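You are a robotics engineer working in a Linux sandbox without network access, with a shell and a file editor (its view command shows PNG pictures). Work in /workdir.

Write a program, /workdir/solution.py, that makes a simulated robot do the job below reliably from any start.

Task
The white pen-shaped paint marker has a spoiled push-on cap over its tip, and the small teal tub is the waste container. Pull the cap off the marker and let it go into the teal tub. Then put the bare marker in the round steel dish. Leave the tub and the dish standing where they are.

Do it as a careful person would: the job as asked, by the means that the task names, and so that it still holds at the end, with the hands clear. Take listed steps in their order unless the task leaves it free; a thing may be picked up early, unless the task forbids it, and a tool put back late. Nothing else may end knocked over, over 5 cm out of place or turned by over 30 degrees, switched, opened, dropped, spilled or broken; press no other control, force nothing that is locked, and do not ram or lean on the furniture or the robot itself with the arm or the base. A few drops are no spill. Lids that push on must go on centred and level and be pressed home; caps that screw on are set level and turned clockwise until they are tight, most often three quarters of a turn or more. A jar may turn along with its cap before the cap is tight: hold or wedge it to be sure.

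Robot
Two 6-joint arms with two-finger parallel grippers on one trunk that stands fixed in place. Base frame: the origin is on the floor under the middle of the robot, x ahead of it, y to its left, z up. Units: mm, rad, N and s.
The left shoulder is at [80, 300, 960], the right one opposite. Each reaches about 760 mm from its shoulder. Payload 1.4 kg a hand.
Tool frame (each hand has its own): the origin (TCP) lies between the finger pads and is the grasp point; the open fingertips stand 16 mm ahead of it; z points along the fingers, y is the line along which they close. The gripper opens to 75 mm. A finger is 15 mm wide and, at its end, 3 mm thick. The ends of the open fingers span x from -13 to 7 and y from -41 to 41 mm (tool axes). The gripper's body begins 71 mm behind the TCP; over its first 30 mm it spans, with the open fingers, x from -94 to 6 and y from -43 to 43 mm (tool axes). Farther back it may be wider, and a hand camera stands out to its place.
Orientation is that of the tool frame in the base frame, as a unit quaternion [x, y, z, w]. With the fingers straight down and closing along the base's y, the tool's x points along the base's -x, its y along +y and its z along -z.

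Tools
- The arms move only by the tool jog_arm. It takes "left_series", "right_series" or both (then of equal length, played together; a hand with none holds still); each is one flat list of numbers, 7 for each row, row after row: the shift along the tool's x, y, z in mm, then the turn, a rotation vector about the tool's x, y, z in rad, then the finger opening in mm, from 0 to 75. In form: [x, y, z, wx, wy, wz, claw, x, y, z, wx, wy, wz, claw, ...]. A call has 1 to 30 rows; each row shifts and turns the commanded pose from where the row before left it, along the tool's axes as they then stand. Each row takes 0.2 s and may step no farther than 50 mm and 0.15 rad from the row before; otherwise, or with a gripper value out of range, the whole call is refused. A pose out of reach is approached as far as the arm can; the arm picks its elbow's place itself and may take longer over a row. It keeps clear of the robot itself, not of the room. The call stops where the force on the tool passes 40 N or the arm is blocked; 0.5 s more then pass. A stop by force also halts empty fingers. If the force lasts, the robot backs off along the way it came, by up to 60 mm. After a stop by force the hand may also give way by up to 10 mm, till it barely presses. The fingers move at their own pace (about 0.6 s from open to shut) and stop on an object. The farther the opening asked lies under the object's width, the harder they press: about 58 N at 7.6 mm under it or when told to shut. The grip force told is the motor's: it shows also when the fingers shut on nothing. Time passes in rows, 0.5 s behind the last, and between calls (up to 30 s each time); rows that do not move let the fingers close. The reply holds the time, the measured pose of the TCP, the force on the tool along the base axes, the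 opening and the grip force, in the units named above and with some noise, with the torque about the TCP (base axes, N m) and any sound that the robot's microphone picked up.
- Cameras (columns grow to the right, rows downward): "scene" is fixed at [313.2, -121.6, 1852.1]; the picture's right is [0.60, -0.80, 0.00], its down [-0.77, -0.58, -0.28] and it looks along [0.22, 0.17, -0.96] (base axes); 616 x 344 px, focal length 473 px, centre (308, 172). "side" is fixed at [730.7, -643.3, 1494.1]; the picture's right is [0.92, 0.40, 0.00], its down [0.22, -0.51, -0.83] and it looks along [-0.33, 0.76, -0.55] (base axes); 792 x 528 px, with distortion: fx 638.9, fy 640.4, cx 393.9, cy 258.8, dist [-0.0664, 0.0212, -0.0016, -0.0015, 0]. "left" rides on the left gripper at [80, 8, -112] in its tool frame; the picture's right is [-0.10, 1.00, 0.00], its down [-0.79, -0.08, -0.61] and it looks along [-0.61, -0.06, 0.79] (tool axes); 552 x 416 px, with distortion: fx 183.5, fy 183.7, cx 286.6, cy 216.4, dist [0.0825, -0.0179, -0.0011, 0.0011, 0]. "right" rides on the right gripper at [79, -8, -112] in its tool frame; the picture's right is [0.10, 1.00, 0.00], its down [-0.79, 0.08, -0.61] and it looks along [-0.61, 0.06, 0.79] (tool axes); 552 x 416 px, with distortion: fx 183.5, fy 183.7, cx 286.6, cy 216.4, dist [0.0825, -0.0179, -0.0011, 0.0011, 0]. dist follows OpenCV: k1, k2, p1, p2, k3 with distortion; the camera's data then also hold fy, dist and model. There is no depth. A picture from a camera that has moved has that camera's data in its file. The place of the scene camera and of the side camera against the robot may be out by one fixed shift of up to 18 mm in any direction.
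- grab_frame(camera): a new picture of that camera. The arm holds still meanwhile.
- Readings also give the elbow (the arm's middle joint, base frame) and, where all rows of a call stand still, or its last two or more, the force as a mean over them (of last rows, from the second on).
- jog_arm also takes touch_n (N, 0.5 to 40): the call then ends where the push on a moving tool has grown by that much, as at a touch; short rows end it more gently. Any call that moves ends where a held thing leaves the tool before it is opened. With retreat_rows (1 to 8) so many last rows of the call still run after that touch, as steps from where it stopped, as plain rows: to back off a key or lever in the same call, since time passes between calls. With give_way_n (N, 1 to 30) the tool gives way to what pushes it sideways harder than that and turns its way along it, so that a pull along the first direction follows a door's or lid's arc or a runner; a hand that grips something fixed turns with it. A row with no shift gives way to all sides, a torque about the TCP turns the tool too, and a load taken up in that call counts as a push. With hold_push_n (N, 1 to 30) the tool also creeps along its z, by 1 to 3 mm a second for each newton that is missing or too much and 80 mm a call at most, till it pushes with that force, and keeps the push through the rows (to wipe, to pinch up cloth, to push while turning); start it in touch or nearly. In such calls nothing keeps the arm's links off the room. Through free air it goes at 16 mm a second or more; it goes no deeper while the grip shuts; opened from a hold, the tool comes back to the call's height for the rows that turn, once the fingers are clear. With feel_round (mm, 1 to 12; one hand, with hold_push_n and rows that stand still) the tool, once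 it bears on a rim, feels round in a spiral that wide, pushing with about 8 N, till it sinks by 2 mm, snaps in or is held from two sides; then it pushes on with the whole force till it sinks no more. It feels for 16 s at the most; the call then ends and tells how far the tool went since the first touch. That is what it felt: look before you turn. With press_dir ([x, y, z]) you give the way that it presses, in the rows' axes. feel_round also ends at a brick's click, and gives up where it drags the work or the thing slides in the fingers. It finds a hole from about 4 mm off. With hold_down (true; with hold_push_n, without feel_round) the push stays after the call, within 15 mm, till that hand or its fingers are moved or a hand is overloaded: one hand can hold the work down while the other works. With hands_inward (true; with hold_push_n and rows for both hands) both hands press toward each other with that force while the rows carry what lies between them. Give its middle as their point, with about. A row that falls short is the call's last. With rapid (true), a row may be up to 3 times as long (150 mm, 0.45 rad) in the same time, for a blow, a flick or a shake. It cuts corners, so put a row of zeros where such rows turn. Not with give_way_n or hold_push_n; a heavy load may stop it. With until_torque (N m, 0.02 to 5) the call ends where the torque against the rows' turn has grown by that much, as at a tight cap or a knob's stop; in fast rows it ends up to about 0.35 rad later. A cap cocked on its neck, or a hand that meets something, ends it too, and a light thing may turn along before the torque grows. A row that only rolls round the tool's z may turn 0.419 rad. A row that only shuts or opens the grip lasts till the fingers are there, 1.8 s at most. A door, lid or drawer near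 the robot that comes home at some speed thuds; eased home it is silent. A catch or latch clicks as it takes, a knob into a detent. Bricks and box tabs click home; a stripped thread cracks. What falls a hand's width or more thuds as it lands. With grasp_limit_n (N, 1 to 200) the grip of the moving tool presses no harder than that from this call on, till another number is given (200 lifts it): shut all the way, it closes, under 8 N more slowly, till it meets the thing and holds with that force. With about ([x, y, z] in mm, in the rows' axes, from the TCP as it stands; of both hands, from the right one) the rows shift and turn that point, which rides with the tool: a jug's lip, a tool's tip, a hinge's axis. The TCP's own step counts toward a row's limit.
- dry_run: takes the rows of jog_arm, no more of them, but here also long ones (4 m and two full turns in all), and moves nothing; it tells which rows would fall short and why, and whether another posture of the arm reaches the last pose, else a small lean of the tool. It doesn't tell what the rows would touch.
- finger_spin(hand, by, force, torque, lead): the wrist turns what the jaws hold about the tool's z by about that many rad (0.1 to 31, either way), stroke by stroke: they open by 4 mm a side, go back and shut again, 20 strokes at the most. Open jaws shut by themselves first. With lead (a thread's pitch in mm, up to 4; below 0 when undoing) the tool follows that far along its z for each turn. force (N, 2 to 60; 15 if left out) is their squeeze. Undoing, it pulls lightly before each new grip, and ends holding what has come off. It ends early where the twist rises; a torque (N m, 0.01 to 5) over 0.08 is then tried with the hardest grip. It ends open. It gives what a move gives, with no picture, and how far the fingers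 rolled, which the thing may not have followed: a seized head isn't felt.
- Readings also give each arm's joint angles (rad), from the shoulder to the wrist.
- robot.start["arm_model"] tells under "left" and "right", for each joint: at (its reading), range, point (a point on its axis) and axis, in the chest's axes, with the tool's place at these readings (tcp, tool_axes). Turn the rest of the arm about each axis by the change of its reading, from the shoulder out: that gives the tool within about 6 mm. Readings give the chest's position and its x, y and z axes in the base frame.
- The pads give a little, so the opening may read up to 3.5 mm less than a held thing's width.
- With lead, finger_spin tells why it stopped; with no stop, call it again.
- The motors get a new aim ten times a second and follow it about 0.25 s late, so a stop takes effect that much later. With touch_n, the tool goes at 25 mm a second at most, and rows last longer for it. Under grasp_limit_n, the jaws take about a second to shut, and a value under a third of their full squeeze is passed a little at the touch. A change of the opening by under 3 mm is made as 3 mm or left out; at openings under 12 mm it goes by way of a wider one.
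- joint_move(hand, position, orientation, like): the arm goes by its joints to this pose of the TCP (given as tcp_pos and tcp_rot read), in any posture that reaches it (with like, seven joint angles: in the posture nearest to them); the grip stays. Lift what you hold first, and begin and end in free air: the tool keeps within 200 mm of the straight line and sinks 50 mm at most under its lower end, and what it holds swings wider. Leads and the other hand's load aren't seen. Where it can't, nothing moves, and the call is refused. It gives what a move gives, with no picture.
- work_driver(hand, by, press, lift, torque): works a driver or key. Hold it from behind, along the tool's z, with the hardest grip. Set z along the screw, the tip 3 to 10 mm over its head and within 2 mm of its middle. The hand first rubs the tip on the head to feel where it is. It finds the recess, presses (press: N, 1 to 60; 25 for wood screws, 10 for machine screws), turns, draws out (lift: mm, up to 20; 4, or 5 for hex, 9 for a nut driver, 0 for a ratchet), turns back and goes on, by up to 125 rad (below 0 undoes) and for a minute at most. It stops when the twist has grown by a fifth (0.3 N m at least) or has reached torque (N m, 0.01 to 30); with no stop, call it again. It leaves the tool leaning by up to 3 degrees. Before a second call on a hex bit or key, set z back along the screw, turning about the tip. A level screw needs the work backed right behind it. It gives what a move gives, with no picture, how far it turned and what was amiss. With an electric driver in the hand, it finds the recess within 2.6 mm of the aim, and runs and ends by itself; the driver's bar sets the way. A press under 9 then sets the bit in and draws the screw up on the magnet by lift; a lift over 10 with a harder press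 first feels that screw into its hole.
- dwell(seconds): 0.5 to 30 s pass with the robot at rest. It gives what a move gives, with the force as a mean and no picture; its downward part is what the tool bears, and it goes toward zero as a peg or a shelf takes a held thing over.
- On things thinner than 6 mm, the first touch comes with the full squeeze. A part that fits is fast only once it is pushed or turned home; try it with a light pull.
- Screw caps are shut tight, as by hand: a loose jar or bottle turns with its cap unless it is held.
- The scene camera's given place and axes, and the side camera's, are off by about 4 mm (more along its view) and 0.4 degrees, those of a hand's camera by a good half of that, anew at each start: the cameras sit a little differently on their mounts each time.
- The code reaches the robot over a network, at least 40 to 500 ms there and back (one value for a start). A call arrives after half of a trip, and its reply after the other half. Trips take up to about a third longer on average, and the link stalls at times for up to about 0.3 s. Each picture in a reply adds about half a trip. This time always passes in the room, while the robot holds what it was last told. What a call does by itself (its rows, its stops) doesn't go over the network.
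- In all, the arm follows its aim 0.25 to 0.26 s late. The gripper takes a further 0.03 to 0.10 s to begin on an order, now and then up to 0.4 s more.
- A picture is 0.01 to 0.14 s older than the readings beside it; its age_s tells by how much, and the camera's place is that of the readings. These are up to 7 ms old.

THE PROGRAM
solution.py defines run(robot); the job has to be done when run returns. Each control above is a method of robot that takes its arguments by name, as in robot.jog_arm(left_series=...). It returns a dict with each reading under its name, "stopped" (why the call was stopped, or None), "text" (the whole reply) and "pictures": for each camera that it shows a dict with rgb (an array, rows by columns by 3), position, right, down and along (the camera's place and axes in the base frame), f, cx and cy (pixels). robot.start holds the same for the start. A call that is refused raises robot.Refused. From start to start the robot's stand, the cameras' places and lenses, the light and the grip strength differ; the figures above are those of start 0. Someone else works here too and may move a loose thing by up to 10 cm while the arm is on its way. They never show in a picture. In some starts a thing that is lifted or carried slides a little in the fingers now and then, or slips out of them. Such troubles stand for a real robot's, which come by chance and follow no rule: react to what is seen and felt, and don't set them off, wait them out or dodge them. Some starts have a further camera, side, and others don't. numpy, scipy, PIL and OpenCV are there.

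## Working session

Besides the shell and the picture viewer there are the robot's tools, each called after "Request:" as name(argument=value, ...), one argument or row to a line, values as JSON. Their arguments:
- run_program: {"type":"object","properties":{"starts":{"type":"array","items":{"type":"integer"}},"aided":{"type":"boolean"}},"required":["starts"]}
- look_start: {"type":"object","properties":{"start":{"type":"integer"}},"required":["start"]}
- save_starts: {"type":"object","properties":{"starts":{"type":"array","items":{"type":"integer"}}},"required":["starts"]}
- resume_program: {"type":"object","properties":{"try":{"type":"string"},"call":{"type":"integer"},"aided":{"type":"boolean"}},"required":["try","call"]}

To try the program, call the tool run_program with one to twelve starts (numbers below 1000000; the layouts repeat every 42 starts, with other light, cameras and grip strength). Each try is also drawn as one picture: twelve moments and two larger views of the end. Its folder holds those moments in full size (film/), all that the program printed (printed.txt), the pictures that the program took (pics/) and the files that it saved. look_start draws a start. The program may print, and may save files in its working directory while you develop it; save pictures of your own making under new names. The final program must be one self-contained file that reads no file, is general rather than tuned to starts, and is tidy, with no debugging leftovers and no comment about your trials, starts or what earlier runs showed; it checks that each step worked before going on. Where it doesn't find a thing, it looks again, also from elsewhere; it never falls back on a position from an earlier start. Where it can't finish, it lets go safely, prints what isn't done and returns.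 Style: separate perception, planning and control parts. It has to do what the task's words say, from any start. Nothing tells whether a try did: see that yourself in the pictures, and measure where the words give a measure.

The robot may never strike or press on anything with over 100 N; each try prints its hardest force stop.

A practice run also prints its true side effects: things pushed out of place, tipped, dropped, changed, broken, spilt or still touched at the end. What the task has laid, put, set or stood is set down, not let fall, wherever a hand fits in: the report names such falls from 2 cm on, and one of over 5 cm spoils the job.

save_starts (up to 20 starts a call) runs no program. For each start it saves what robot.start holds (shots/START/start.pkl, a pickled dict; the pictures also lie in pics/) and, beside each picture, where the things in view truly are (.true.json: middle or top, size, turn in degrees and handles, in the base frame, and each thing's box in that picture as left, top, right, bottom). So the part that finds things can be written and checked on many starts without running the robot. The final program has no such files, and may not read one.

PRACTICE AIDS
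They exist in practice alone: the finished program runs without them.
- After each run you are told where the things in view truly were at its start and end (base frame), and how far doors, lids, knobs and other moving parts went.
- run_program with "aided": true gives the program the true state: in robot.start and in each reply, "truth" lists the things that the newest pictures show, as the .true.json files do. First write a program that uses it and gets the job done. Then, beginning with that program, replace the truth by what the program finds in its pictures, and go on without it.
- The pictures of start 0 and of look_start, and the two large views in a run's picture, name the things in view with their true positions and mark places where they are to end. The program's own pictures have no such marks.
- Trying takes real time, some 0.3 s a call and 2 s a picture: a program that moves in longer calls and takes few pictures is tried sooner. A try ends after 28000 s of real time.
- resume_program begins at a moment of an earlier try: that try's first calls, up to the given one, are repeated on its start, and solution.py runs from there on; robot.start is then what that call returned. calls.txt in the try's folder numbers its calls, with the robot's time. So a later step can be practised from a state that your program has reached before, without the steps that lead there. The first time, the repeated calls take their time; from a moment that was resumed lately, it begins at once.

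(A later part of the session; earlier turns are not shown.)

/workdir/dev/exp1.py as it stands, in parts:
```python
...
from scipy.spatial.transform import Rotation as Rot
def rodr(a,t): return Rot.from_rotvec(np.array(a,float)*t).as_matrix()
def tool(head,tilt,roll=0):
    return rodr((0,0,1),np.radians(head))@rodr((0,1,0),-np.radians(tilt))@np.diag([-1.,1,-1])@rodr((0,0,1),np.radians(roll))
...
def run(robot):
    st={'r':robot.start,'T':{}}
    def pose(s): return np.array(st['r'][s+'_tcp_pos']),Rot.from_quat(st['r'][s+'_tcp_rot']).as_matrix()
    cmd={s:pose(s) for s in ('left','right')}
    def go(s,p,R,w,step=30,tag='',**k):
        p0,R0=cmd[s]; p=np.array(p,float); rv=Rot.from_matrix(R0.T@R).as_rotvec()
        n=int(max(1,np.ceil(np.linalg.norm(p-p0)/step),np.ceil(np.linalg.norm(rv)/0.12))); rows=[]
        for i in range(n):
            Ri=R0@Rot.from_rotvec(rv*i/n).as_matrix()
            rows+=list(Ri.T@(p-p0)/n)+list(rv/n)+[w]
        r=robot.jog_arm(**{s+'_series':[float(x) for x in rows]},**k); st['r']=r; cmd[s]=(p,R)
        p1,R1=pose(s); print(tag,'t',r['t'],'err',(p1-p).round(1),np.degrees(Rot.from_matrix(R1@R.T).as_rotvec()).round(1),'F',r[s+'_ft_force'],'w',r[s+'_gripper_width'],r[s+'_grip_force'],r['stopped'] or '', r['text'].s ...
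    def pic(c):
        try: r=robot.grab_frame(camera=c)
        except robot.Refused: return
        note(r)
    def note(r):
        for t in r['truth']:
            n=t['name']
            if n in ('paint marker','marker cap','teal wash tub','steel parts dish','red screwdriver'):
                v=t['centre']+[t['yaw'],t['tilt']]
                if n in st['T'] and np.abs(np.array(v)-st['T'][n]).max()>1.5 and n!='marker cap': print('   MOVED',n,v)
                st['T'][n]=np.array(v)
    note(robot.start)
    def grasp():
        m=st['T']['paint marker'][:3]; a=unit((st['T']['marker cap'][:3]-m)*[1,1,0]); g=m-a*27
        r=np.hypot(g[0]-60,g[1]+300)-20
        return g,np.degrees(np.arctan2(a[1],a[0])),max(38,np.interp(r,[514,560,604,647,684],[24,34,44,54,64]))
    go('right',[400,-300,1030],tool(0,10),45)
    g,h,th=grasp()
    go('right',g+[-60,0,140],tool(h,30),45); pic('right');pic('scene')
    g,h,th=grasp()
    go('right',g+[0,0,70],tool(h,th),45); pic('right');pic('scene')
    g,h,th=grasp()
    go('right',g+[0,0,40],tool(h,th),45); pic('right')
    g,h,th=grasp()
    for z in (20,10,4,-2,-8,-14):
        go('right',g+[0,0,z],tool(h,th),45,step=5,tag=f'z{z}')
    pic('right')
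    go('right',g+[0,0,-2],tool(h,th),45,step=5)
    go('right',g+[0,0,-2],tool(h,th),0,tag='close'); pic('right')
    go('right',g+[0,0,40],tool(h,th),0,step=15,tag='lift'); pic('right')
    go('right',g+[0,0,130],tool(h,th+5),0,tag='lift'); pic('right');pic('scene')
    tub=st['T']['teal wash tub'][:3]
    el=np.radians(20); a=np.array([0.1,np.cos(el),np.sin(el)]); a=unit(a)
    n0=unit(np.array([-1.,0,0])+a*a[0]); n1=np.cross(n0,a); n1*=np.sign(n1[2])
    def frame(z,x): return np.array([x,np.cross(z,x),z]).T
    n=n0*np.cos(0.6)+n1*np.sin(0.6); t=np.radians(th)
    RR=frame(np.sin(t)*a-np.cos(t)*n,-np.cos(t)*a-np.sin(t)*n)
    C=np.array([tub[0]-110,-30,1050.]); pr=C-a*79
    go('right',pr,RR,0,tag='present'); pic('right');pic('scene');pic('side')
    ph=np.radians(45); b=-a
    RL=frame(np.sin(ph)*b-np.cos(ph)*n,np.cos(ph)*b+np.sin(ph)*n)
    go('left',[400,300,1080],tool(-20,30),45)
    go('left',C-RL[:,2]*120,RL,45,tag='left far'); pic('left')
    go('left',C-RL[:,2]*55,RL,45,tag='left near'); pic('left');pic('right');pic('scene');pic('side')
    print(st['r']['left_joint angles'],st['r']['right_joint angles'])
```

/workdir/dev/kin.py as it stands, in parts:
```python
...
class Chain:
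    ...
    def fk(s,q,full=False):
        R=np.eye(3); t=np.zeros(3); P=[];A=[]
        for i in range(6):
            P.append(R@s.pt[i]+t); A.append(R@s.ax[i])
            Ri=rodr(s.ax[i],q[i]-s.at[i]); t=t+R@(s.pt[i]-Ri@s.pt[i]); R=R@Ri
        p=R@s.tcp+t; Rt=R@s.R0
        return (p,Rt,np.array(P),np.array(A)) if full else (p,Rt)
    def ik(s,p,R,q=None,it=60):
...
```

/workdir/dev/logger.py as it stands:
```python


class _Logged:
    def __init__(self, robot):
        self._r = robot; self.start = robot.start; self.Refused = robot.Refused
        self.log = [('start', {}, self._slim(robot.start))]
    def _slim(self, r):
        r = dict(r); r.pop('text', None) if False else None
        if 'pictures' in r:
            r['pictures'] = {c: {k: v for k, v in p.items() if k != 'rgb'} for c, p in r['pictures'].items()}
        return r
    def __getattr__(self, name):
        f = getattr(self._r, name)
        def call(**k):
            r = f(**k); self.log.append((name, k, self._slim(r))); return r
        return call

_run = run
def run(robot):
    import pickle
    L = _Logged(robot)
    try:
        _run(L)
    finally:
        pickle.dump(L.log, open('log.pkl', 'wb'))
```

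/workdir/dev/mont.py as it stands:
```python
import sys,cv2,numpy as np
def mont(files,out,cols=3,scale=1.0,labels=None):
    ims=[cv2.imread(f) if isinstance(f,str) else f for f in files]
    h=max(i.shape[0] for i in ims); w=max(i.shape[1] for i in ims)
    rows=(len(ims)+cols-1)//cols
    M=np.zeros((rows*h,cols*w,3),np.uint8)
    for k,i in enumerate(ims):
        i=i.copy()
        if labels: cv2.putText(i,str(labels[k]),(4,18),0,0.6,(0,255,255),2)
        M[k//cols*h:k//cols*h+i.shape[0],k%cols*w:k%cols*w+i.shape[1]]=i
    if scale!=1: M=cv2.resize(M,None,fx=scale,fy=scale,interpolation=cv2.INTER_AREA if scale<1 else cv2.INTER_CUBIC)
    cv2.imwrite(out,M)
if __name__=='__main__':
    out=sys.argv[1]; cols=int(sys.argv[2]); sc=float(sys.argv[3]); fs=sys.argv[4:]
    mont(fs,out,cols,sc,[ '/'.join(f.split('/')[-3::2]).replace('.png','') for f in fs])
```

```bash
cd /workdir; cat > dev/ident.py <<'E'
import sys,pickle,numpy as np
sys.path.insert(0,'dev')
from kin import *
np.set_printoptions(precision=2,suppress=True,linewidth=200)
for run in sys.argv[1:]:
    log=pickle.load(open(run+'/log.pkl','rb')); st=log[0][2]
    for s in ('right','left'):
        ch=Chain(st,s); p=np.array(st[s+'_tcp_pos']); R=Rot.from_quat(st[s+'_tcp_rot']).as_matrix(); prev=None
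        for name,k,r in log[1:]:
            if name!='jog_arm' or s+'_series' not in k: continue
            for row in np.array(k[s+'_series']).reshape(-1,7):
                p=p+R@row[:3]; R=R@Rot.from_rotvec(row[3:6]).as_matrix()
            q=np.array(r[s+'_joint angles'])[ch.idx]; pm=np.array(r[s+'_tcp_pos']); Rm=Rot.from_quat(r[s+'_tcp_rot']).as_matrix()
            pp,RR,P,A=ch.fk(q,True); J=np.r_[np.cross(A,pp-P).T/1000,A.T]
            tau=J.T@np.r_[r[s+'_ft_force'],r[s+'_wrist_torque']]
            qc,e=ch.ik(p,R,q)
            print(s,r['t'],'fkerr',pp-pm,'dq(mrad)',np.round(1000*(q-qc)),'tau',tau,'e%.1f'%e, [l for l in r['text'].splitlines() if 'short' in l or 'reach' in l])
E
python3 dev/ident.py runs/005_start6 | cut -c1-330
```

```text
right 1.7 fkerr [-0.28  0.43  0.04] dq(mrad) [ 2. 15.  2. -0. -4. -3.] tau [ 0.31  0.92  1.51  0.79 -0.16  0.01] e0.0 []
right 3.8 fkerr [-0.32  0.3   0.01] dq(mrad) [ -55.   56. -142.  218.  -42.  -32.] tau [ 0.12  0.57 -0.16 -0.83 -0.04 -0.06] e17.7 ['right hand out of reach, approached as far as the arm can: row 7 (row 7: joint 4 at its end (1 is at the shoulder); short by 24.0 mm and 0.035 rad)']
right 6.1 fkerr [-0.32 -0.48  0.63] dq(mrad) [ -41. -385.  694. -244.  -40.  -10.] tau [ 0.36  0.43  1.15  1.05 -0.13  0.02] e2.6 []
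right 7.8 fkerr [-0.07 -0.13 -0.13] dq(mrad) [ -41. -275.  483. -142.  -41.  -11.] tau [ 0.7  -1.07 -2.16 -1.69 -0.24  0.12] e0.0 []
right 9.7 fkerr [-0.03  0.02  0.31] dq(mrad) [ -41. -243.  429. -110.  -41.  -11.] tau [-0.1  -1.36 -1.7  -1.02 -0.03  0.04] e0.0 []
right 10.9 fkerr [-0.36 -0.01 -0.6 ] dq(mrad) [ -41. -236.  411. -104.  -41.  -11.] tau [ 0.64 -1.98 -3.32 -2.3  -0.21  0.15] e0.0 []
right 12.0 fkerr [-0.51 -0.09 -0.15] dq(mrad) [ -41. -235.  386.  -81.  -39.  -11.] tau [ 0.58 -3.23 -3.59 -1.97 -0.06  0.11] e0.0 []
right 13.1 fkerr [-0.39 -0.21  0.13] dq(mrad) [ -41. -245.  383.  -80.  -39.  -11.] tau [ 0.21 -3.6  -3.4  -1.6   0.02  0.1 ] e0.0 []
right 14.3 fkerr [-0.26 -0.18  0.31] dq(mrad) [ -41. -249.  369.  -68.  -39.  -11.] tau [ 0.35 -5.18 -4.16 -1.56  0.12  0.05] e0.0 []
right 15.4 fkerr [ 0.14 -0.   -0.21] dq(mrad) [ -41. -254.  358.  -57.  -39.  -11.] tau [ 0.98 -4.82 -3.76 -1.35 -0.11  0.13] e0.0 []
right 17.1 fkerr [ 0.09  0.01 -0.39] dq(mrad) [ -41. -252.  401. -100.  -39.  -11.] tau [-0.18 -0.29  1.72  1.79  0.22 -0.05] e0.0 []
right 18.4 fkerr [-0.12  0.09  0.33] dq(mrad) [ -43. -254.  406. -107.  -24.  -18.] tau [ 0.12 -1.32 -0.23  0.44  0.04 -0.01] e0.0 []
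right 20.2 fkerr [-0.19  0.05  0.22] dq(mrad) [ -44. -291.  516. -170.  -27.  -18.] tau [-0.31  1.26  2.63  2.09  0.12 -0.08] e0.0 []
right 21.8 fkerr [-0.23  0.36 -0.12] dq(mrad) [ -51. -380.  698. -240.  -45.  -12.] tau [-0.53  0.82  1.6   1.55  0.16 -0.08] e10.8 []
right 25.8 fkerr [-0.13 -0.03  0.25] dq(mrad) [ -53. -174.  148.  102.  -46.    9.] tau [0.32 0.98 0.17 0.07 0.06 0.03] e0.0 []
left 29.0 fkerr [-0.    0.34  0.6 ] dq(mrad) [  2.   4.  11. -11.   4.   5.] tau [ 0.25  0.35  0.64  0.33 -0.05  0.07] e0.0 []
left 32.4 fkerr [ 0.24  0.35 -0.03] dq(mrad) [ -5.  -7. -11.  11.  -6.  -4.] tau [ 0.66  0.25  1.74  1.44 -0.32 -0.41] e0.0 []
left 34.0 fkerr [0.16 0.27 0.17] dq(mrad) [ -4. -11.  10.  12.  -4.  -5.] tau [ 0.66  0.89  2.38  1.85 -0.33 -0.36] e0.0 []
```

```bash
cd /workdir; cat > dev/z.py <<'E'
import sys,cv2,json,numpy as np
sys.path.insert(0,'dev')
from mont import mont
ims=[]
for f in ['runs/004_start6/pics/000_right.png','runs/004_start6/pics/004_right.png','runs/004_start6/pics/020_right.png']:
    im=cv2.imread(f)[170:390,150:430]
    im=(255*(im/255.)**0.5).astype(np.uint8)
    im=cv2.resize(im,None,fx=3,fy=3,interpolation=cv2.INTER_CUBIC)
    for x in range(160,430,20): cv2.putText(im,str(x),((x-150)*3-10,10),0,0.35,(0,0,255),1); cv2.line(im,((x-150)*3+1,12),((x-150)*3+1,20),(0,0,255))
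    for y in range(180,390,20): cv2.putText(im,str(y),(0,(y-170)*3+4),0,0.35,(0,0,255),1); cv2.line(im,(24,(y-170)*3+1),(32,(y-170)*3+1),(0,0,255))
    ims.append(im)
im=cv2.imread('runs/004_start6/pics/016_side.png')[230:430,220:470]; im=(255*(im/255.)**0.5).astype(np.uint8)
ims.append(cv2.resize(im,None,fx=3.3,fy=3.3,interpolation=cv2.INTER_CUBIC))
mont(ims,'dev/m1.png',2)
E
python3 dev/z.py; cat runs/004_start6/pics/004_right.json; python3 -c "
import pickle,numpy as np
from scipy.spatial.transform import Rotation as Rot
for s in range(0,60,4):
    st=pickle.load(open(f'shots/{s}/start.pkl','rb'))
    for h in ('left','right'):
        p=st['pictures'][h]; R=Rot.from_quat(st[h+'_tcp_rot']).as_matrix()
        print(s,h,(R.T@(p['position']-st[h+'_tcp_pos'])).round(1),(R.T@p['along']).round(3),p['f'],p['cx'],p['cy'],p['rgb'].shape,p['dist'])
"
```

```text
{"position": [468.4, -169.4, 1057.8], "right": [-0.0958, 0.9925, -0.0764], "down": [0.0268, 0.0794, 0.9965], "along": [0.995, 0.0935, -0.0342], "f": 183.5, "cx": 286.6, "cy": 216.4, "fy": 183.7, "dist": [0.0825, -0.0179, -0.0011, 0.0011, 0], "model": "radial", "age_s": 0.046}0 left [  79.4    8.1 -112.1] [-0.61  -0.06   0.791] 183.5 286.6 216.4 (416, 552, 3) [ 0.0825 -0.0179 -0.0011  0.0011  0.    ]
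0 right [  78.7   -7.8 -112.6] [-0.61   0.058  0.791] 183.5 286.6 216.4 (416, 552, 3) [ 0.0825 -0.0179 -0.0011  0.0011  0.    ]
4 left [  79.4    7.9 -112.4] [-0.609 -0.061  0.791] 183.5 286.6 216.4 (416, 552, 3) [ 0.0825 -0.0179 -0.0011  0.0011  0.    ]
4 right [  79.9   -7.3 -112.3] [-0.609  0.058  0.791] 183.5 286.6 216.4 (416, 552, 3) [ 0.0825 -0.0179 -0.0011  0.0011  0.    ]
8 left [  79.8    7.5 -112.1] [-0.61  -0.059  0.791] 183.5 286.6 216.4 (416, 552, 3) [ 0.0825 -0.0179 -0.0011  0.0011  0.    ]
8 right [  79.8   -7.1 -112.4] [-0.609  0.059  0.791] 183.5 286.6 216.4 (416, 552, 3) [ 0.0825 -0.0179 -0.0011  0.0011  0.    ]
12 left [  79.3    8.  -112. ] [-0.609 -0.058  0.791] 183.5 286.6 216.4 (416, 552, 3) [ 0.0825 -0.0179 -0.0011  0.0011  0.    ]
12 right [  79.3   -8.3 -112.2] [-0.609  0.062  0.79 ] 183.5 286.6 216.4 (416, 552, 3) [ 0.0825 -0.0179 -0.0011  0.0011  0.    ]
16 left [  79.5    7.5 -112.1] [-0.611 -0.06   0.789] 183.5 286.6 216.4 (416, 552, 3) [ 0.0825 -0.0179 -0.0011  0.0011  0.    ]
16 right [  80.    -8.3 -112.3] [-0.611  0.06   0.79 ] 183.5 286.6 216.4 (416, 552, 3) [ 0.0825 -0.0179 -0.0011  0.0011  0.    ]
20 left [  79.8    7.2 -112.1] [-0.607 -0.06   0.792] 183.5 286.6 216.4 (416, 552, 3) [ 0.0825 -0.0179 -0.0011  0.0011  0.    ]
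20 right [  79.9   -7.2 -112.5] [-0.607  0.058  0.793] 183.5 286.6 216.4 (416, 552, 3) [ 0.0825 -0.0179 -0.0011  0.0011  0.    ]
24 left [  79.2    7.7 -112.3] [-0.61  -0.057  0.79 ] 183.5 286.6 216.4 (416, 552, 3) [ 0.0825 -0.0179 -0.0011  0.0011  0.    ]
24 right [  80.1   -8.2 -111.9] [-0.608  0.063  0.791] 183.5 286.6 216.4 (416, 552, 3) [ 0.0825 -0.0179 -0.0011  0.0011  0.    ]
28 left [  79.9    7.9 -112.1] [-0.608 -0.06   0.792] 183.5 286.6 216.4 (416, 552, 3) [ 0.0825 -0.0179 -0.0011  0.0011  0.    ]
28 right [  79.    -7.5 -112.5] [-0.608  0.059  0.792] 183.5 286.6 216.4 (416, 552, 3) [ 0.0825 -0.0179 -0.0011  0.0011  0.    ]
32 left [  79.5    7.7 -112. ] [-0.609 -0.059  0.791] 183.5 286.6 216.4 (416, 552, 3) [ 0.0825 -0.0179 -0.0011  0.0011  0.    ]
32 right [  78.6   -7.8 -112.4] [-0.609  0.06   0.791] 183.5 286.6 216.4 (416, 552, 3) [ 0.0825 -0.0179 -0.0011  0.0011  0.    ]
36 left [  79.6    7.8 -112.3] [-0.608 -0.058  0.792] 183.5 286.6 216.4 (416, 552, 3) [ 0.0825 -0.0179 -0.0011  0.0011  0.    ]
36 right [  78.9   -7.  -112.4] [-0.609  0.059  0.791] 183.5 286.6 216.4 (416, 552, 3) [ 0.0825 -0.0179 -0.0011  0.0011  0.    ]
40 left [  79.     7.4 -112.4] [-0.61 -0.06  0.79] 183.5 286.6 216.4 (416, 552, 3) [ 0.0825 -0.0179 -0.0011  0.0011  0.    ]
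40 right [  79.9   -8.  -112.3] [-0.61  0.06  0.79] 183.5 286.6 216.4 (416, 552, 3) [ 0.0825 -0.0179 -0.0011  0.0011  0.    ]
44 left [  79.3    8.6 -112.1] [-0.61  -0.062  0.79 ] 183.5 286.6 216.4 (416, 552, 3) [ 0.0825 -0.0179 -0.0011  0.0011  0.    ]
44 right [  78.9   -8.2 -112.8] [-0.609  0.058  0.791] 183.5 286.6 216.4 (416, 552, 3) [ 0.0825 -0.0179 -0.0011  0.0011  0.    ]
48 left [  79.3    7.9 -112.1] [-0.609 -0.061  0.791] 183.5 286.6 216.4 (416, 552, 3) [ 0.0825 -0.0179 -0.0011  0.0011  0.    ]
48 right [  79.7   -8.6 -112.3] [-0.61   0.058  0.79 ] 183.5 286.6 216.4 (416, 552, 3) [ 0.0825 -0.0179 -0.0011  0.0011  0.    ]
52 left [  79.1    7.8 -112.5] [-0.608 -0.058  0.792] 183.5 286.6 216.4 (416, 552, 3) [ 0.0825 -0.0179 -0.0011  0.0011  0.    ]
52 right [  79.4   -9.1 -112.6] [-0.607  0.061  0.792] 183.5 286.6 216.4 (416, 552, 3) [ 0.0825 -0.0179 -0.0011  0.0011  0.    ]
56 left [  80.     7.6 -112.4] [-0.609 -0.057  0.791] 183.5 286.6 216.4 (416, 552, 3) [ 0.0825 -0.0179 -0.0011  0.0011  0.    ]
56 right [  79.4   -7.6 -112.5] [-0.608  0.062  0.791] 183.5 286.6 216.4 (416, 552, 3) [ 0.0825 -0.0179 -0.0011  0.0011  0.    ]
```

View /workdir/dev/m1.png

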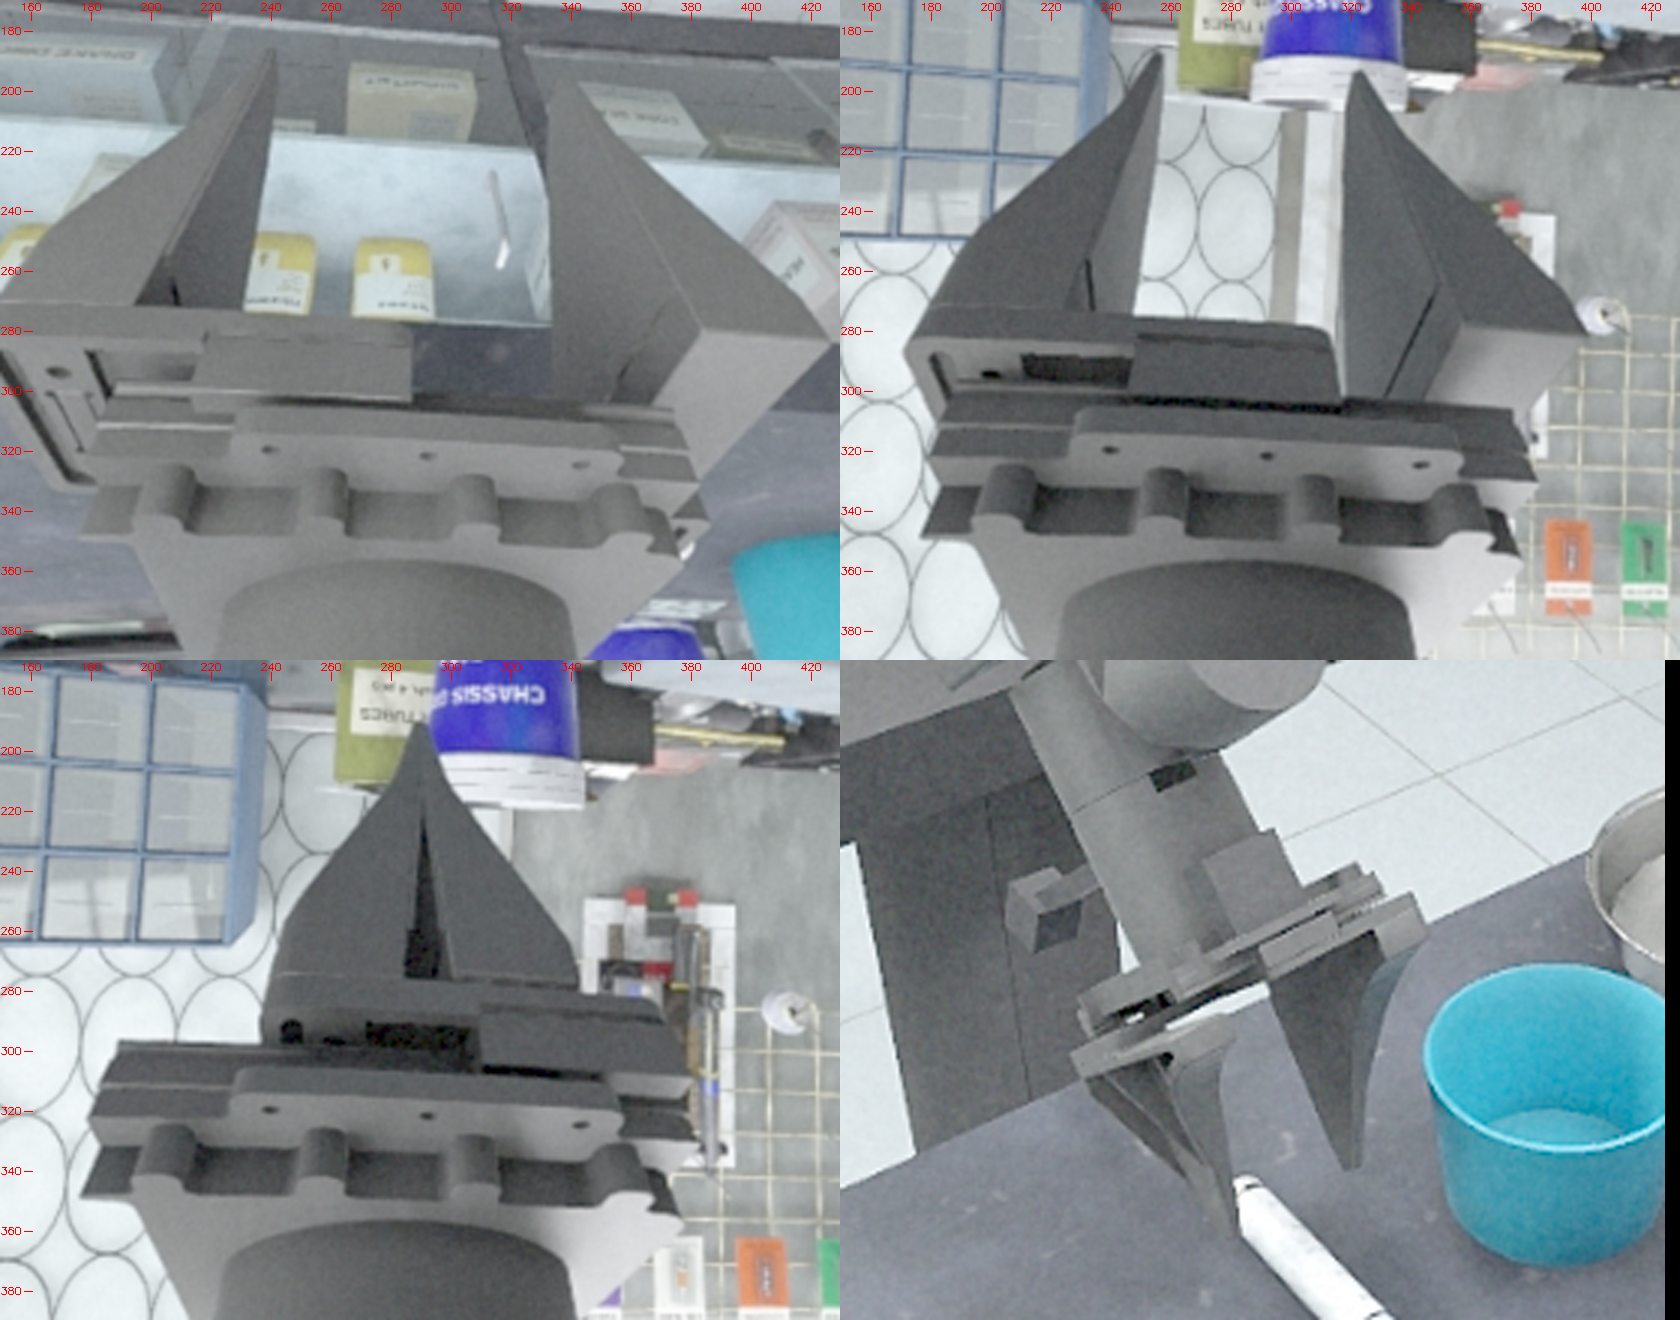

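```bash
cd /workdir; python3 - <<'E'
k=open('dev/kin.py').read().split("def tool")[0]
e=open('dev/exp1.py').read()
e=e.replace("def rodr(a,t): return Rot.from_rotvec(np.array(a,float)*t).as_matrix()\n","")
e=e.replace("""        p0,R0=cmd[s]; p=np.array(p,float); rv=Rot.from_matrix(R0.T@R).as_rotvec()
        n=int(max(1,np.ceil(np.linalg.norm(p-p0)/step),np.ceil(np.linalg.norm(rv)/0.12))); rows=[]
        for i in range(n):
            Ri=R0@Rot.from_rotvec(rv*i/n).as_matrix()
            rows+=list(Ri.T@(p-p0)/n)+list(rv/n)+[w]
""","""        p0,R0=cmd[s]; p=np.array(p,float); rv=Rot.from_matrix(R0.T@R).as_rotvec(); ch=CH[s]
        qm=np.array(st['r'][s+'_joint angles'])[ch.idx]
        q0,e0=ch.ik(p0,R0,qm); q1,e1=ch.ik(p,R,q0)
        if e1>1: print('UNREACH',tag,p,e1,q1.round(2))
        n=int(max(1,np.ceil(np.linalg.norm(p-p0)/step),np.ceil(np.linalg.norm(rv)/0.11))); rows=[]
        lin=np.linalg.norm(p-p0)<100 and e1<1
        for i in range(1,n+1):
            pi,Ri=(cmd[s][0]+(p-cmd[s][0])*i/n,cmd[s][1]@Rot.from_rotvec(rv*i/n).as_matrix()) if lin else ch.fk(q0+(q1-q0)*i/n)
            rows+=list(R0.T@(pi-p0))+list(Rot.from_matrix(R0.T@Ri).as_rotvec())+[w]; p0,R0=pi,Ri
        p,R=p0,R0
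""")
e=e.replace("    cmd={s:pose(s) for s in ('left','right')}\n","    cmd={s:pose(s) for s in ('left','right')}; CH={s:Chain(robot.start,s) for s in cmd}\n")
e=e.replace("go('right',g+[-60,0,140],tool(h,30),45); pic('right');pic('scene')","go('right',g+[-50,0,100],tool(h,th+4),45); pic('right');pic('scene')")
e=e.replace("go('right',g+[0,0,70],tool(h,th),45); pic('right');pic('scene')","go('right',g+[-15,0,70],tool(h,th+4),45); pic('right')")
e=e.replace("go('right',g+[0,0,40],tool(h,th),45); pic('right')","go('right',g+[0,0,40],tool(h,th+2),45); pic('right')")
e=e.replace("(20,10,4,-2,-8,-14)","(14,-4)").replace("    go('right',g+[0,0,-2],tool(h,th),45,step=5)\n","").replace("g+[0,0,-2],tool(h,th),0","g+[0,0,-4],tool(h,th),0")
e=e.replace("go('right',g+[0,0,40],tool(h,th),0,step=15","go('right',g+[0,0,40],tool(h,th+2),0,step=15").replace("go('right',g+[0,0,130],tool(h,th+5)","go('right',g+[-20,0,120],tool(h,th+10)")
e=e.replace("print(tag,'t'","tag and print(tag,'t'").replace("pic('right');pic('scene');pic('side')\n    ph","pic('scene')\n    ph")
e=e.replace("v=t['centre']+[t['yaw'],t['tilt']]","v=t['centre']+[t['yaw'],t['tilt']]")
e=e.replace("st['r']=r; cmd","st['r']=r; note(r); cmd").replace("for t in r['truth']:","for t in r.get('truth',[]):")
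open('dev/exp2.py','w').write(k+e)
E
cat dev/exp2.py dev/logger.py > solution.py
```

```text
(no output)
```

Request:
run_program(
  starts=[0,3,6],
  aided=true,
)

```text
start 0: the program ran to its end; ended at 29 s after 28 calls; force stops 0; side effects: paint marker is still touched; picture: runs/006_start0/film.png
truly, at the start (base frame, mm): paint marker middle [615.0, -153.0, 909.0], turned -88.0 degrees; steel parts dish middle [560.0, 110.0, 921.0], turned -90.0 degrees; red screwdriver middle [590.0, -300.0, 906.0], turned -90.0 degrees; marker cap middle [667.0, -151.0, 909.0], turned -88.0 degrees; teal wash tub middle [620.0, -50.0, 935.0], turned -90.0 degrees; counting scale tare button middle [784.0, -505.0, 919.0], slid to -0.0 (shut 0.0, open 2.0)
truly, at the end (base frame, mm): paint marker middle [506.0, -72.0, 1031.0], turned -11.0 degrees; steel parts dish middle [560.0, 110.0, 921.0], turned -90.0 degrees; marker cap middle [513.0, -22.0, 1047.0], turned -11.0 degrees; teal wash tub middle [620.0, -50.0, 935.0], turned -90.0 degrees; red screwdriver middle [590.0, -300.0, 906.0], turned -90.0 degrees; empty grease tub middle [822.0, -74.0, 974.0], turned -30.0 degrees; empty grease tub middle [822.0, -74.0, 965.0], turned -60.0 degrees; empty grease tub middle [822.0, -74.0, 956.0], turned -90.0 degrees; small ring spanner middle [894.0, -18.0, 903.0], turned 82.0 degrees
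truly, parts that move: counting scale tare button slides from 0 (shut) to 2 (open) mm: -0 at the start, -0 to -0 on the way, -0 at the end
z14 t 9.4 err [0.7 0.9 7.1] [ 0.  -0.9  0.2] F [2.8, 0.5, 2.1] w 44.9 0.1  
z-4 t 10.9 err [0.4 0.9 8.4] [ 0.  -0.9  0.2] F [-0.7, -0.1, 1.7] w 44.9 0.0  
   MOVED paint marker [614.0, -149.0, 909.0, -86.0, 90]
close t 12.4 err [0.5 0.8 8.2] [ 0.  -0.9  0.2] F [-1.1, 1.4, 2.9] w 16.2 57.9  
   MOVED paint marker [612.0, -150.0, 931.0, -87.0, 90]
lift t 14.1 err [ -1.8  -0.8 -13.3] [-0.2  1.5  0. ] F [-2.9, -0.8, -3.9] w 16.2 57.8  
   MOVED paint marker [598.0, -152.0, 1023.0, -79.0, 82]
lift t 15.8 err [ 3.5 -0.7 -7. ] [ 0.3  0.7 -0.2] F [-1.7, -2.5, -2.5] w 16.2 58.5  
   MOVED paint marker [506.0, -72.0, 1032.0, -12.0, 72]
present t 20.0 err [-0.1  1.4 -6.4] [-0.2  1.2 -0.2] F [2.0, 2.5, -0.7] w 16.1 57.7  
left far t 26.0 err [-0.   3.4  3.3] [ 0.4 -0.5  0.3] F [3.4, 0.7, 3.0] w 44.9 0.1  
left near t 27.7 err [-3.5  2.3 -1.5] [ 0.3  0.4 -0.2] F [-3.9, 3.3, -1.4] w 44.9 0.0  
[0.431, 0.284, 0.0, 1.445, 0.586, 1.253, 1.492] [0.363, 0.052, 0.0, 2.248, -0.461, 1.194, -0.979]

start 3: the program ran to its end; ended at 33 s after 28 calls; force stops 0; side effects: paint marker is still touched; picture: runs/006_start3/film.png
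truly, at the start (base frame, mm): paint marker middle [715.0, -203.0, 909.0], turned -88.0 degrees; steel parts dish middle [660.0, 60.0, 921.0], turned -90.0 degrees; red screwdriver middle [690.0, -350.0, 906.0], turned -90.0 degrees; teal wash tub middle [720.0, -100.0, 935.0], turned -90.0 degrees; marker cap middle [767.0, -201.0, 909.0], turned -88.0 degrees
truly, at the end (base frame, mm): paint marker middle [626.0, -84.0, 1003.0], turned -25.0 degrees; steel parts dish middle [660.0, 60.0, 921.0], turned -90.0 degrees; marker cap middle [649.0, -36.0, 1005.0], turned -25.0 degrees; teal wash tub middle [719.0, -97.0, 935.0], turned -90.0 degrees; red screwdriver middle [690.0, -350.0, 906.0], turned -90.0 degrees; empty grease tub middle [922.0, -124.0, 974.0], turned -30.0 degrees; empty grease tub middle [922.0, -124.0, 965.0], turned -60.0 degrees; empty grease tub middle [922.0, -124.0, 956.0], turned -90.0 degrees; small ring spanner middle [994.0, -68.0, 903.0], turned 82.0 degrees; rubber grommet middle [1012.0, 27.0, 924.0], turned -91.0 degrees; fuse set box middle [915.0, -10.0, 715.0], turned -93.0 degrees; socket case lid middle [984.0, 138.0, 911.0], turned -15.0 degrees
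truly, parts that move: counting scale tare button slides from 0 (shut) to 2 (open) mm: -0 at the start, -0 to -0 on the way, -0 at the end
z14 t 10.8 err [0.4 0.7 8.8] [ 0.1 -0.9  0.1] F [-0.6, 0.5, 2.0] w 45.0 0.0  
z-4 t 12.4 err [-0.3  0.4 16.5] [ 0.1 -1.1 -0. ] F [5.4, 1.2, 5.5] w 44.9 0.0  
   MOVED paint marker [714.0, -197.0, 909.0, -85.0, 90]
close t 14.7 err [ 0.8  4.5 16. ] [ 0.7 -1.5  0.6] F [-4.7, -0.3, 2.4] w 16.2 55.3  
   MOVED paint marker [709.0, -200.0, 921.0, -86.0, 91]
lift t 16.5 err [ -4.4   1.7 -14.3] [0.2 1.6 0.3] F [-2.2, -1.1, -2.7] w 16.2 54.7  
   MOVED paint marker [710.0, -200.0, 923.0, -86.0, 91]
   MOVED paint marker [693.0, -208.0, 996.0, -100.0, 107]
lift t 18.4 err [ -1.6  -2.7 -10.3] [ 0.1  1.3 -0. ] F [11.8, 2.0, 2.6] w 16.4 54.5  
   MOVED paint marker [627.0, -85.0, 1003.0, -25.0, 89]
   MOVED teal wash tub [719.0, -97.0, 935.0, -90.0, 0]
present t 23.0 err [ 3.  -3.9 -9.2] [-0.2  1.5 -0.6] F [9.0, 1.2, -1.7] w 16.2 54.9  
left far t 29.3 err [-0.6  3.2  1.9] [ 0.4 -0.4  0.1] F [-9.2, 1.8, -6.3] w 45.0 0.1  
left near t 31.1 err [1.  3.3 6.9] [-0.2 -0.6 -0.4] F [-10.5, 3.7, -5.6] w 45.0 0.2  
[0.34, 0.777, 0.0, 0.663, 0.876, 1.182, 1.426] [0.218, 0.429, 0.0, 1.864, -0.525, 0.93, -0.969]

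start 6: the program ran to its end; ended at 30 s after 28 calls; force stops 0; side effects: paint marker is still touched; picture: runs/006_start6/film.png
truly, at the start (base frame, mm): paint marker middle [665.0, -153.0, 909.0], turned -88.0 degrees; steel parts dish middle [610.0, 110.0, 921.0], turned -90.0 degrees; red screwdriver middle [640.0, -300.0, 906.0], turned -90.0 degrees; marker cap middle [717.0, -151.0, 909.0], turned -88.0 degrees; teal wash tub middle [670.0, -50.0, 935.0], turned -90.0 degrees
truly, at the end (base frame, mm): paint marker middle [554.0, -73.0, 1028.0], turned -11.0 degrees; steel parts dish middle [610.0, 110.0, 921.0], turned -90.0 degrees; marker cap middle [561.0, -24.0, 1045.0], turned -11.0 degrees; teal wash tub middle [670.0, -50.0, 935.0], turned -90.0 degrees; red screwdriver middle [640.0, -300.0, 906.0], turned -90.0 degrees; empty grease tub middle [872.0, -74.0, 974.0], turned -30.0 degrees; empty grease tub middle [872.0, -74.0, 965.0], turned -60.0 degrees; empty grease tub middle [872.0, -74.0, 956.0], turned -90.0 degrees; small ring spanner middle [944.0, -18.0, 903.0], turned 82.0 degrees
truly, parts that move: counting scale tare button slides from 0 (shut) to 2 (open) mm: -0 at the start, -0 to -0 on the way, -0 at the end
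z14 t 10.2 err [-0.1  0.9  8.6] [ 0.1 -0.9 -0.1] F [5.1, 1.4, 3.5] w 45.0 0.1  
z-4 t 11.8 err [0.1 1.  8.5] [ 0.2 -0.8 -0.1] F [1.0, 1.3, 2.2] w 45.0 0.0  
   MOVED paint marker [664.0, -150.0, 909.0, -88.0, 90]
close t 13.3 err [0.4 0.9 8.2] [ 0.2 -0.8 -0.1] F [-5.5, -2.4, -1.7] w 16.4 57.1  
   MOVED paint marker [662.0, -151.0, 930.0, -88.0, 90]
lift t 15.0 err [ -2.   -0.1 -13.4] [-0.1  1.4 -0. ] F [1.8, 1.0, -1.8] w 16.4 56.8  
   MOVED paint marker [646.0, -154.0, 1022.0, -80.0, 81]
lift t 16.7 err [ 0.7 -0.8 -7.8] [ 0.1  0.7 -0. ] F [9.8, 3.2, 2.6] w 16.4 57.6  
   MOVED paint marker [555.0, -73.0, 1028.0, -11.0, 71]
present t 20.9 err [-0.1  1.6 -8. ] [-0.2  1.6 -0.2] F [6.0, 3.1, 0.8] w 16.2 57.0  
left far t 27.0 err [-1.8  4.  -0.8] [0.3 0.3 0. ] F [-6.7, 1.8, -3.8] w 45.0 0.2  
left near t 28.8 err [-3.7  2.3  0.5] [ 0.1  0.4 -0.5] F [-4.5, 3.1, -1.3] w 45.0 0.0  
[0.382, 0.485, 0.0, 1.159, 0.679, 1.211, 1.459] [0.316, 0.225, 0.0, 2.049, -0.422, 1.147, -0.991]
```

```bash
cd /workdir; ls runs/006_start3/pics/*.png | xargs -n1 basename | tr '\n' ' '; python3 dev/mont.py dev/m1.png 3 1 runs/006_start3/pics/{012,014,016}_right.png runs/006_start0/pics/{023_left,025_left,026_right}.png  runs/006_start3/pics/{023_left,025_left,026_right}.png; python3 dev/mont.py dev/m2.png 2 1 runs/006_start{0,6}/pics/028_side.png
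```

```text
000_left.png 000_right.png 000_scene.png 000_side.png 003_right.png 004_scene.png 006_right.png 008_right.png 012_right.png 014_right.png 017_right.png 019_right.png 020_scene.png 022_scene.png 026_left.png 028_left.png 029_right.png 030_scene.png 031_side.png [ WARN:0@0.032] global loadsave.cpp:275 findDecoder imread_('runs/006_start3/pics/016_right.png'): can't open/read file: check file path/integrity
[ WARN:0@0.032] global loadsave.cpp:275 findDecoder imread_('runs/006_start0/pics/023_left.png'): can't open/read file: check file path/integrity
[ WARN:0@0.032] global loadsave.cpp:275 findDecoder imread_('runs/006_start0/pics/025_left.png'): can't open/read file: check file path/integrity
[ WARN:0@0.032] global loadsave.cpp:275 findDecoder imread_('runs/006_start0/pics/026_right.png'): can't open/read file: check file path/integrity
[ WARN:0@0.032] global loadsave.cpp:275 findDecoder imread_('runs/006_start3/pics/023_left.png'): can't open/read file: check file path/integrity
[ WARN:0@0.032] global loadsave.cpp:275 findDecoder imread_('runs/006_start3/pics/025_left.png'): can't open/read file: check file path/integrity
[ WARN:0@0.032] global loadsave.cpp:275 findDecoder imread_('runs/006_start3/pics/026_right.png'): can't open/read file: check file path/integrity
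Traceback (most recent call last):
  File "/workdir/dev/mont.py", line 15, in <module>
    mont(fs,out,cols,sc,[ '/'.join(f.split('/')[-3::2]).replace('.png','') for f in fs])
    ~~~~^^^^^^^^^^^^^^^^^^^^^^^^^^^^^^^^^^^^^^^^^^^^^^^^^^^^^^^^^^^^^^^^^^^^^^^^^^^^^^^^
  File "/workdir/dev/mont.py", line 4, in mont
    h=max(i.shape[0] for i in ims); w=max(i.shape[1] for i in ims)
  File "/workdir/dev/mont.py", line 4, in <genexpr>
    h=max(i.shape[0] for i in ims); w=max(i.shape[1] for i in ims)
          ^^^^^^^
AttributeError: 'NoneType' object has no attribute 'shape'
[ WARN:0@0.010] global loadsave.cpp:275 findDecoder imread_('runs/006_start0/pics/028_side.png'): can't open/read file: check file path/integrity
[ WARN:0@0.011] global loadsave.cpp:275 findDecoder imread_('runs/006_start6/pics/028_side.png'): can't open/read file: check file path/integrity
Traceback (most recent call last):
  File "/workdir/dev/mont.py", line 15, in <module>
    mont(fs,out,cols,sc,[ '/'.join(f.split('/')[-3::2]).replace('.png','') for f in fs])
    ~~~~^^^^^^^^^^^^^^^^^^^^^^^^^^^^^^^^^^^^^^^^^^^^^^^^^^^^^^^^^^^^^^^^^^^^^^^^^^^^^^^^
  File "/workdir/dev/mont.py", line 4, in mont
    h=max(i.shape[0] for i in ims); w=max(i.shape[1] for i in ims)
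  File "/workdir/dev/mont.py", line 4, in <genexpr>
    h=max(i.shape[0] for i in ims); w=max(i.shape[1] for i in ims)
          ^^^^^^^
AttributeError: 'NoneType' object has no attribute 'shape'
```

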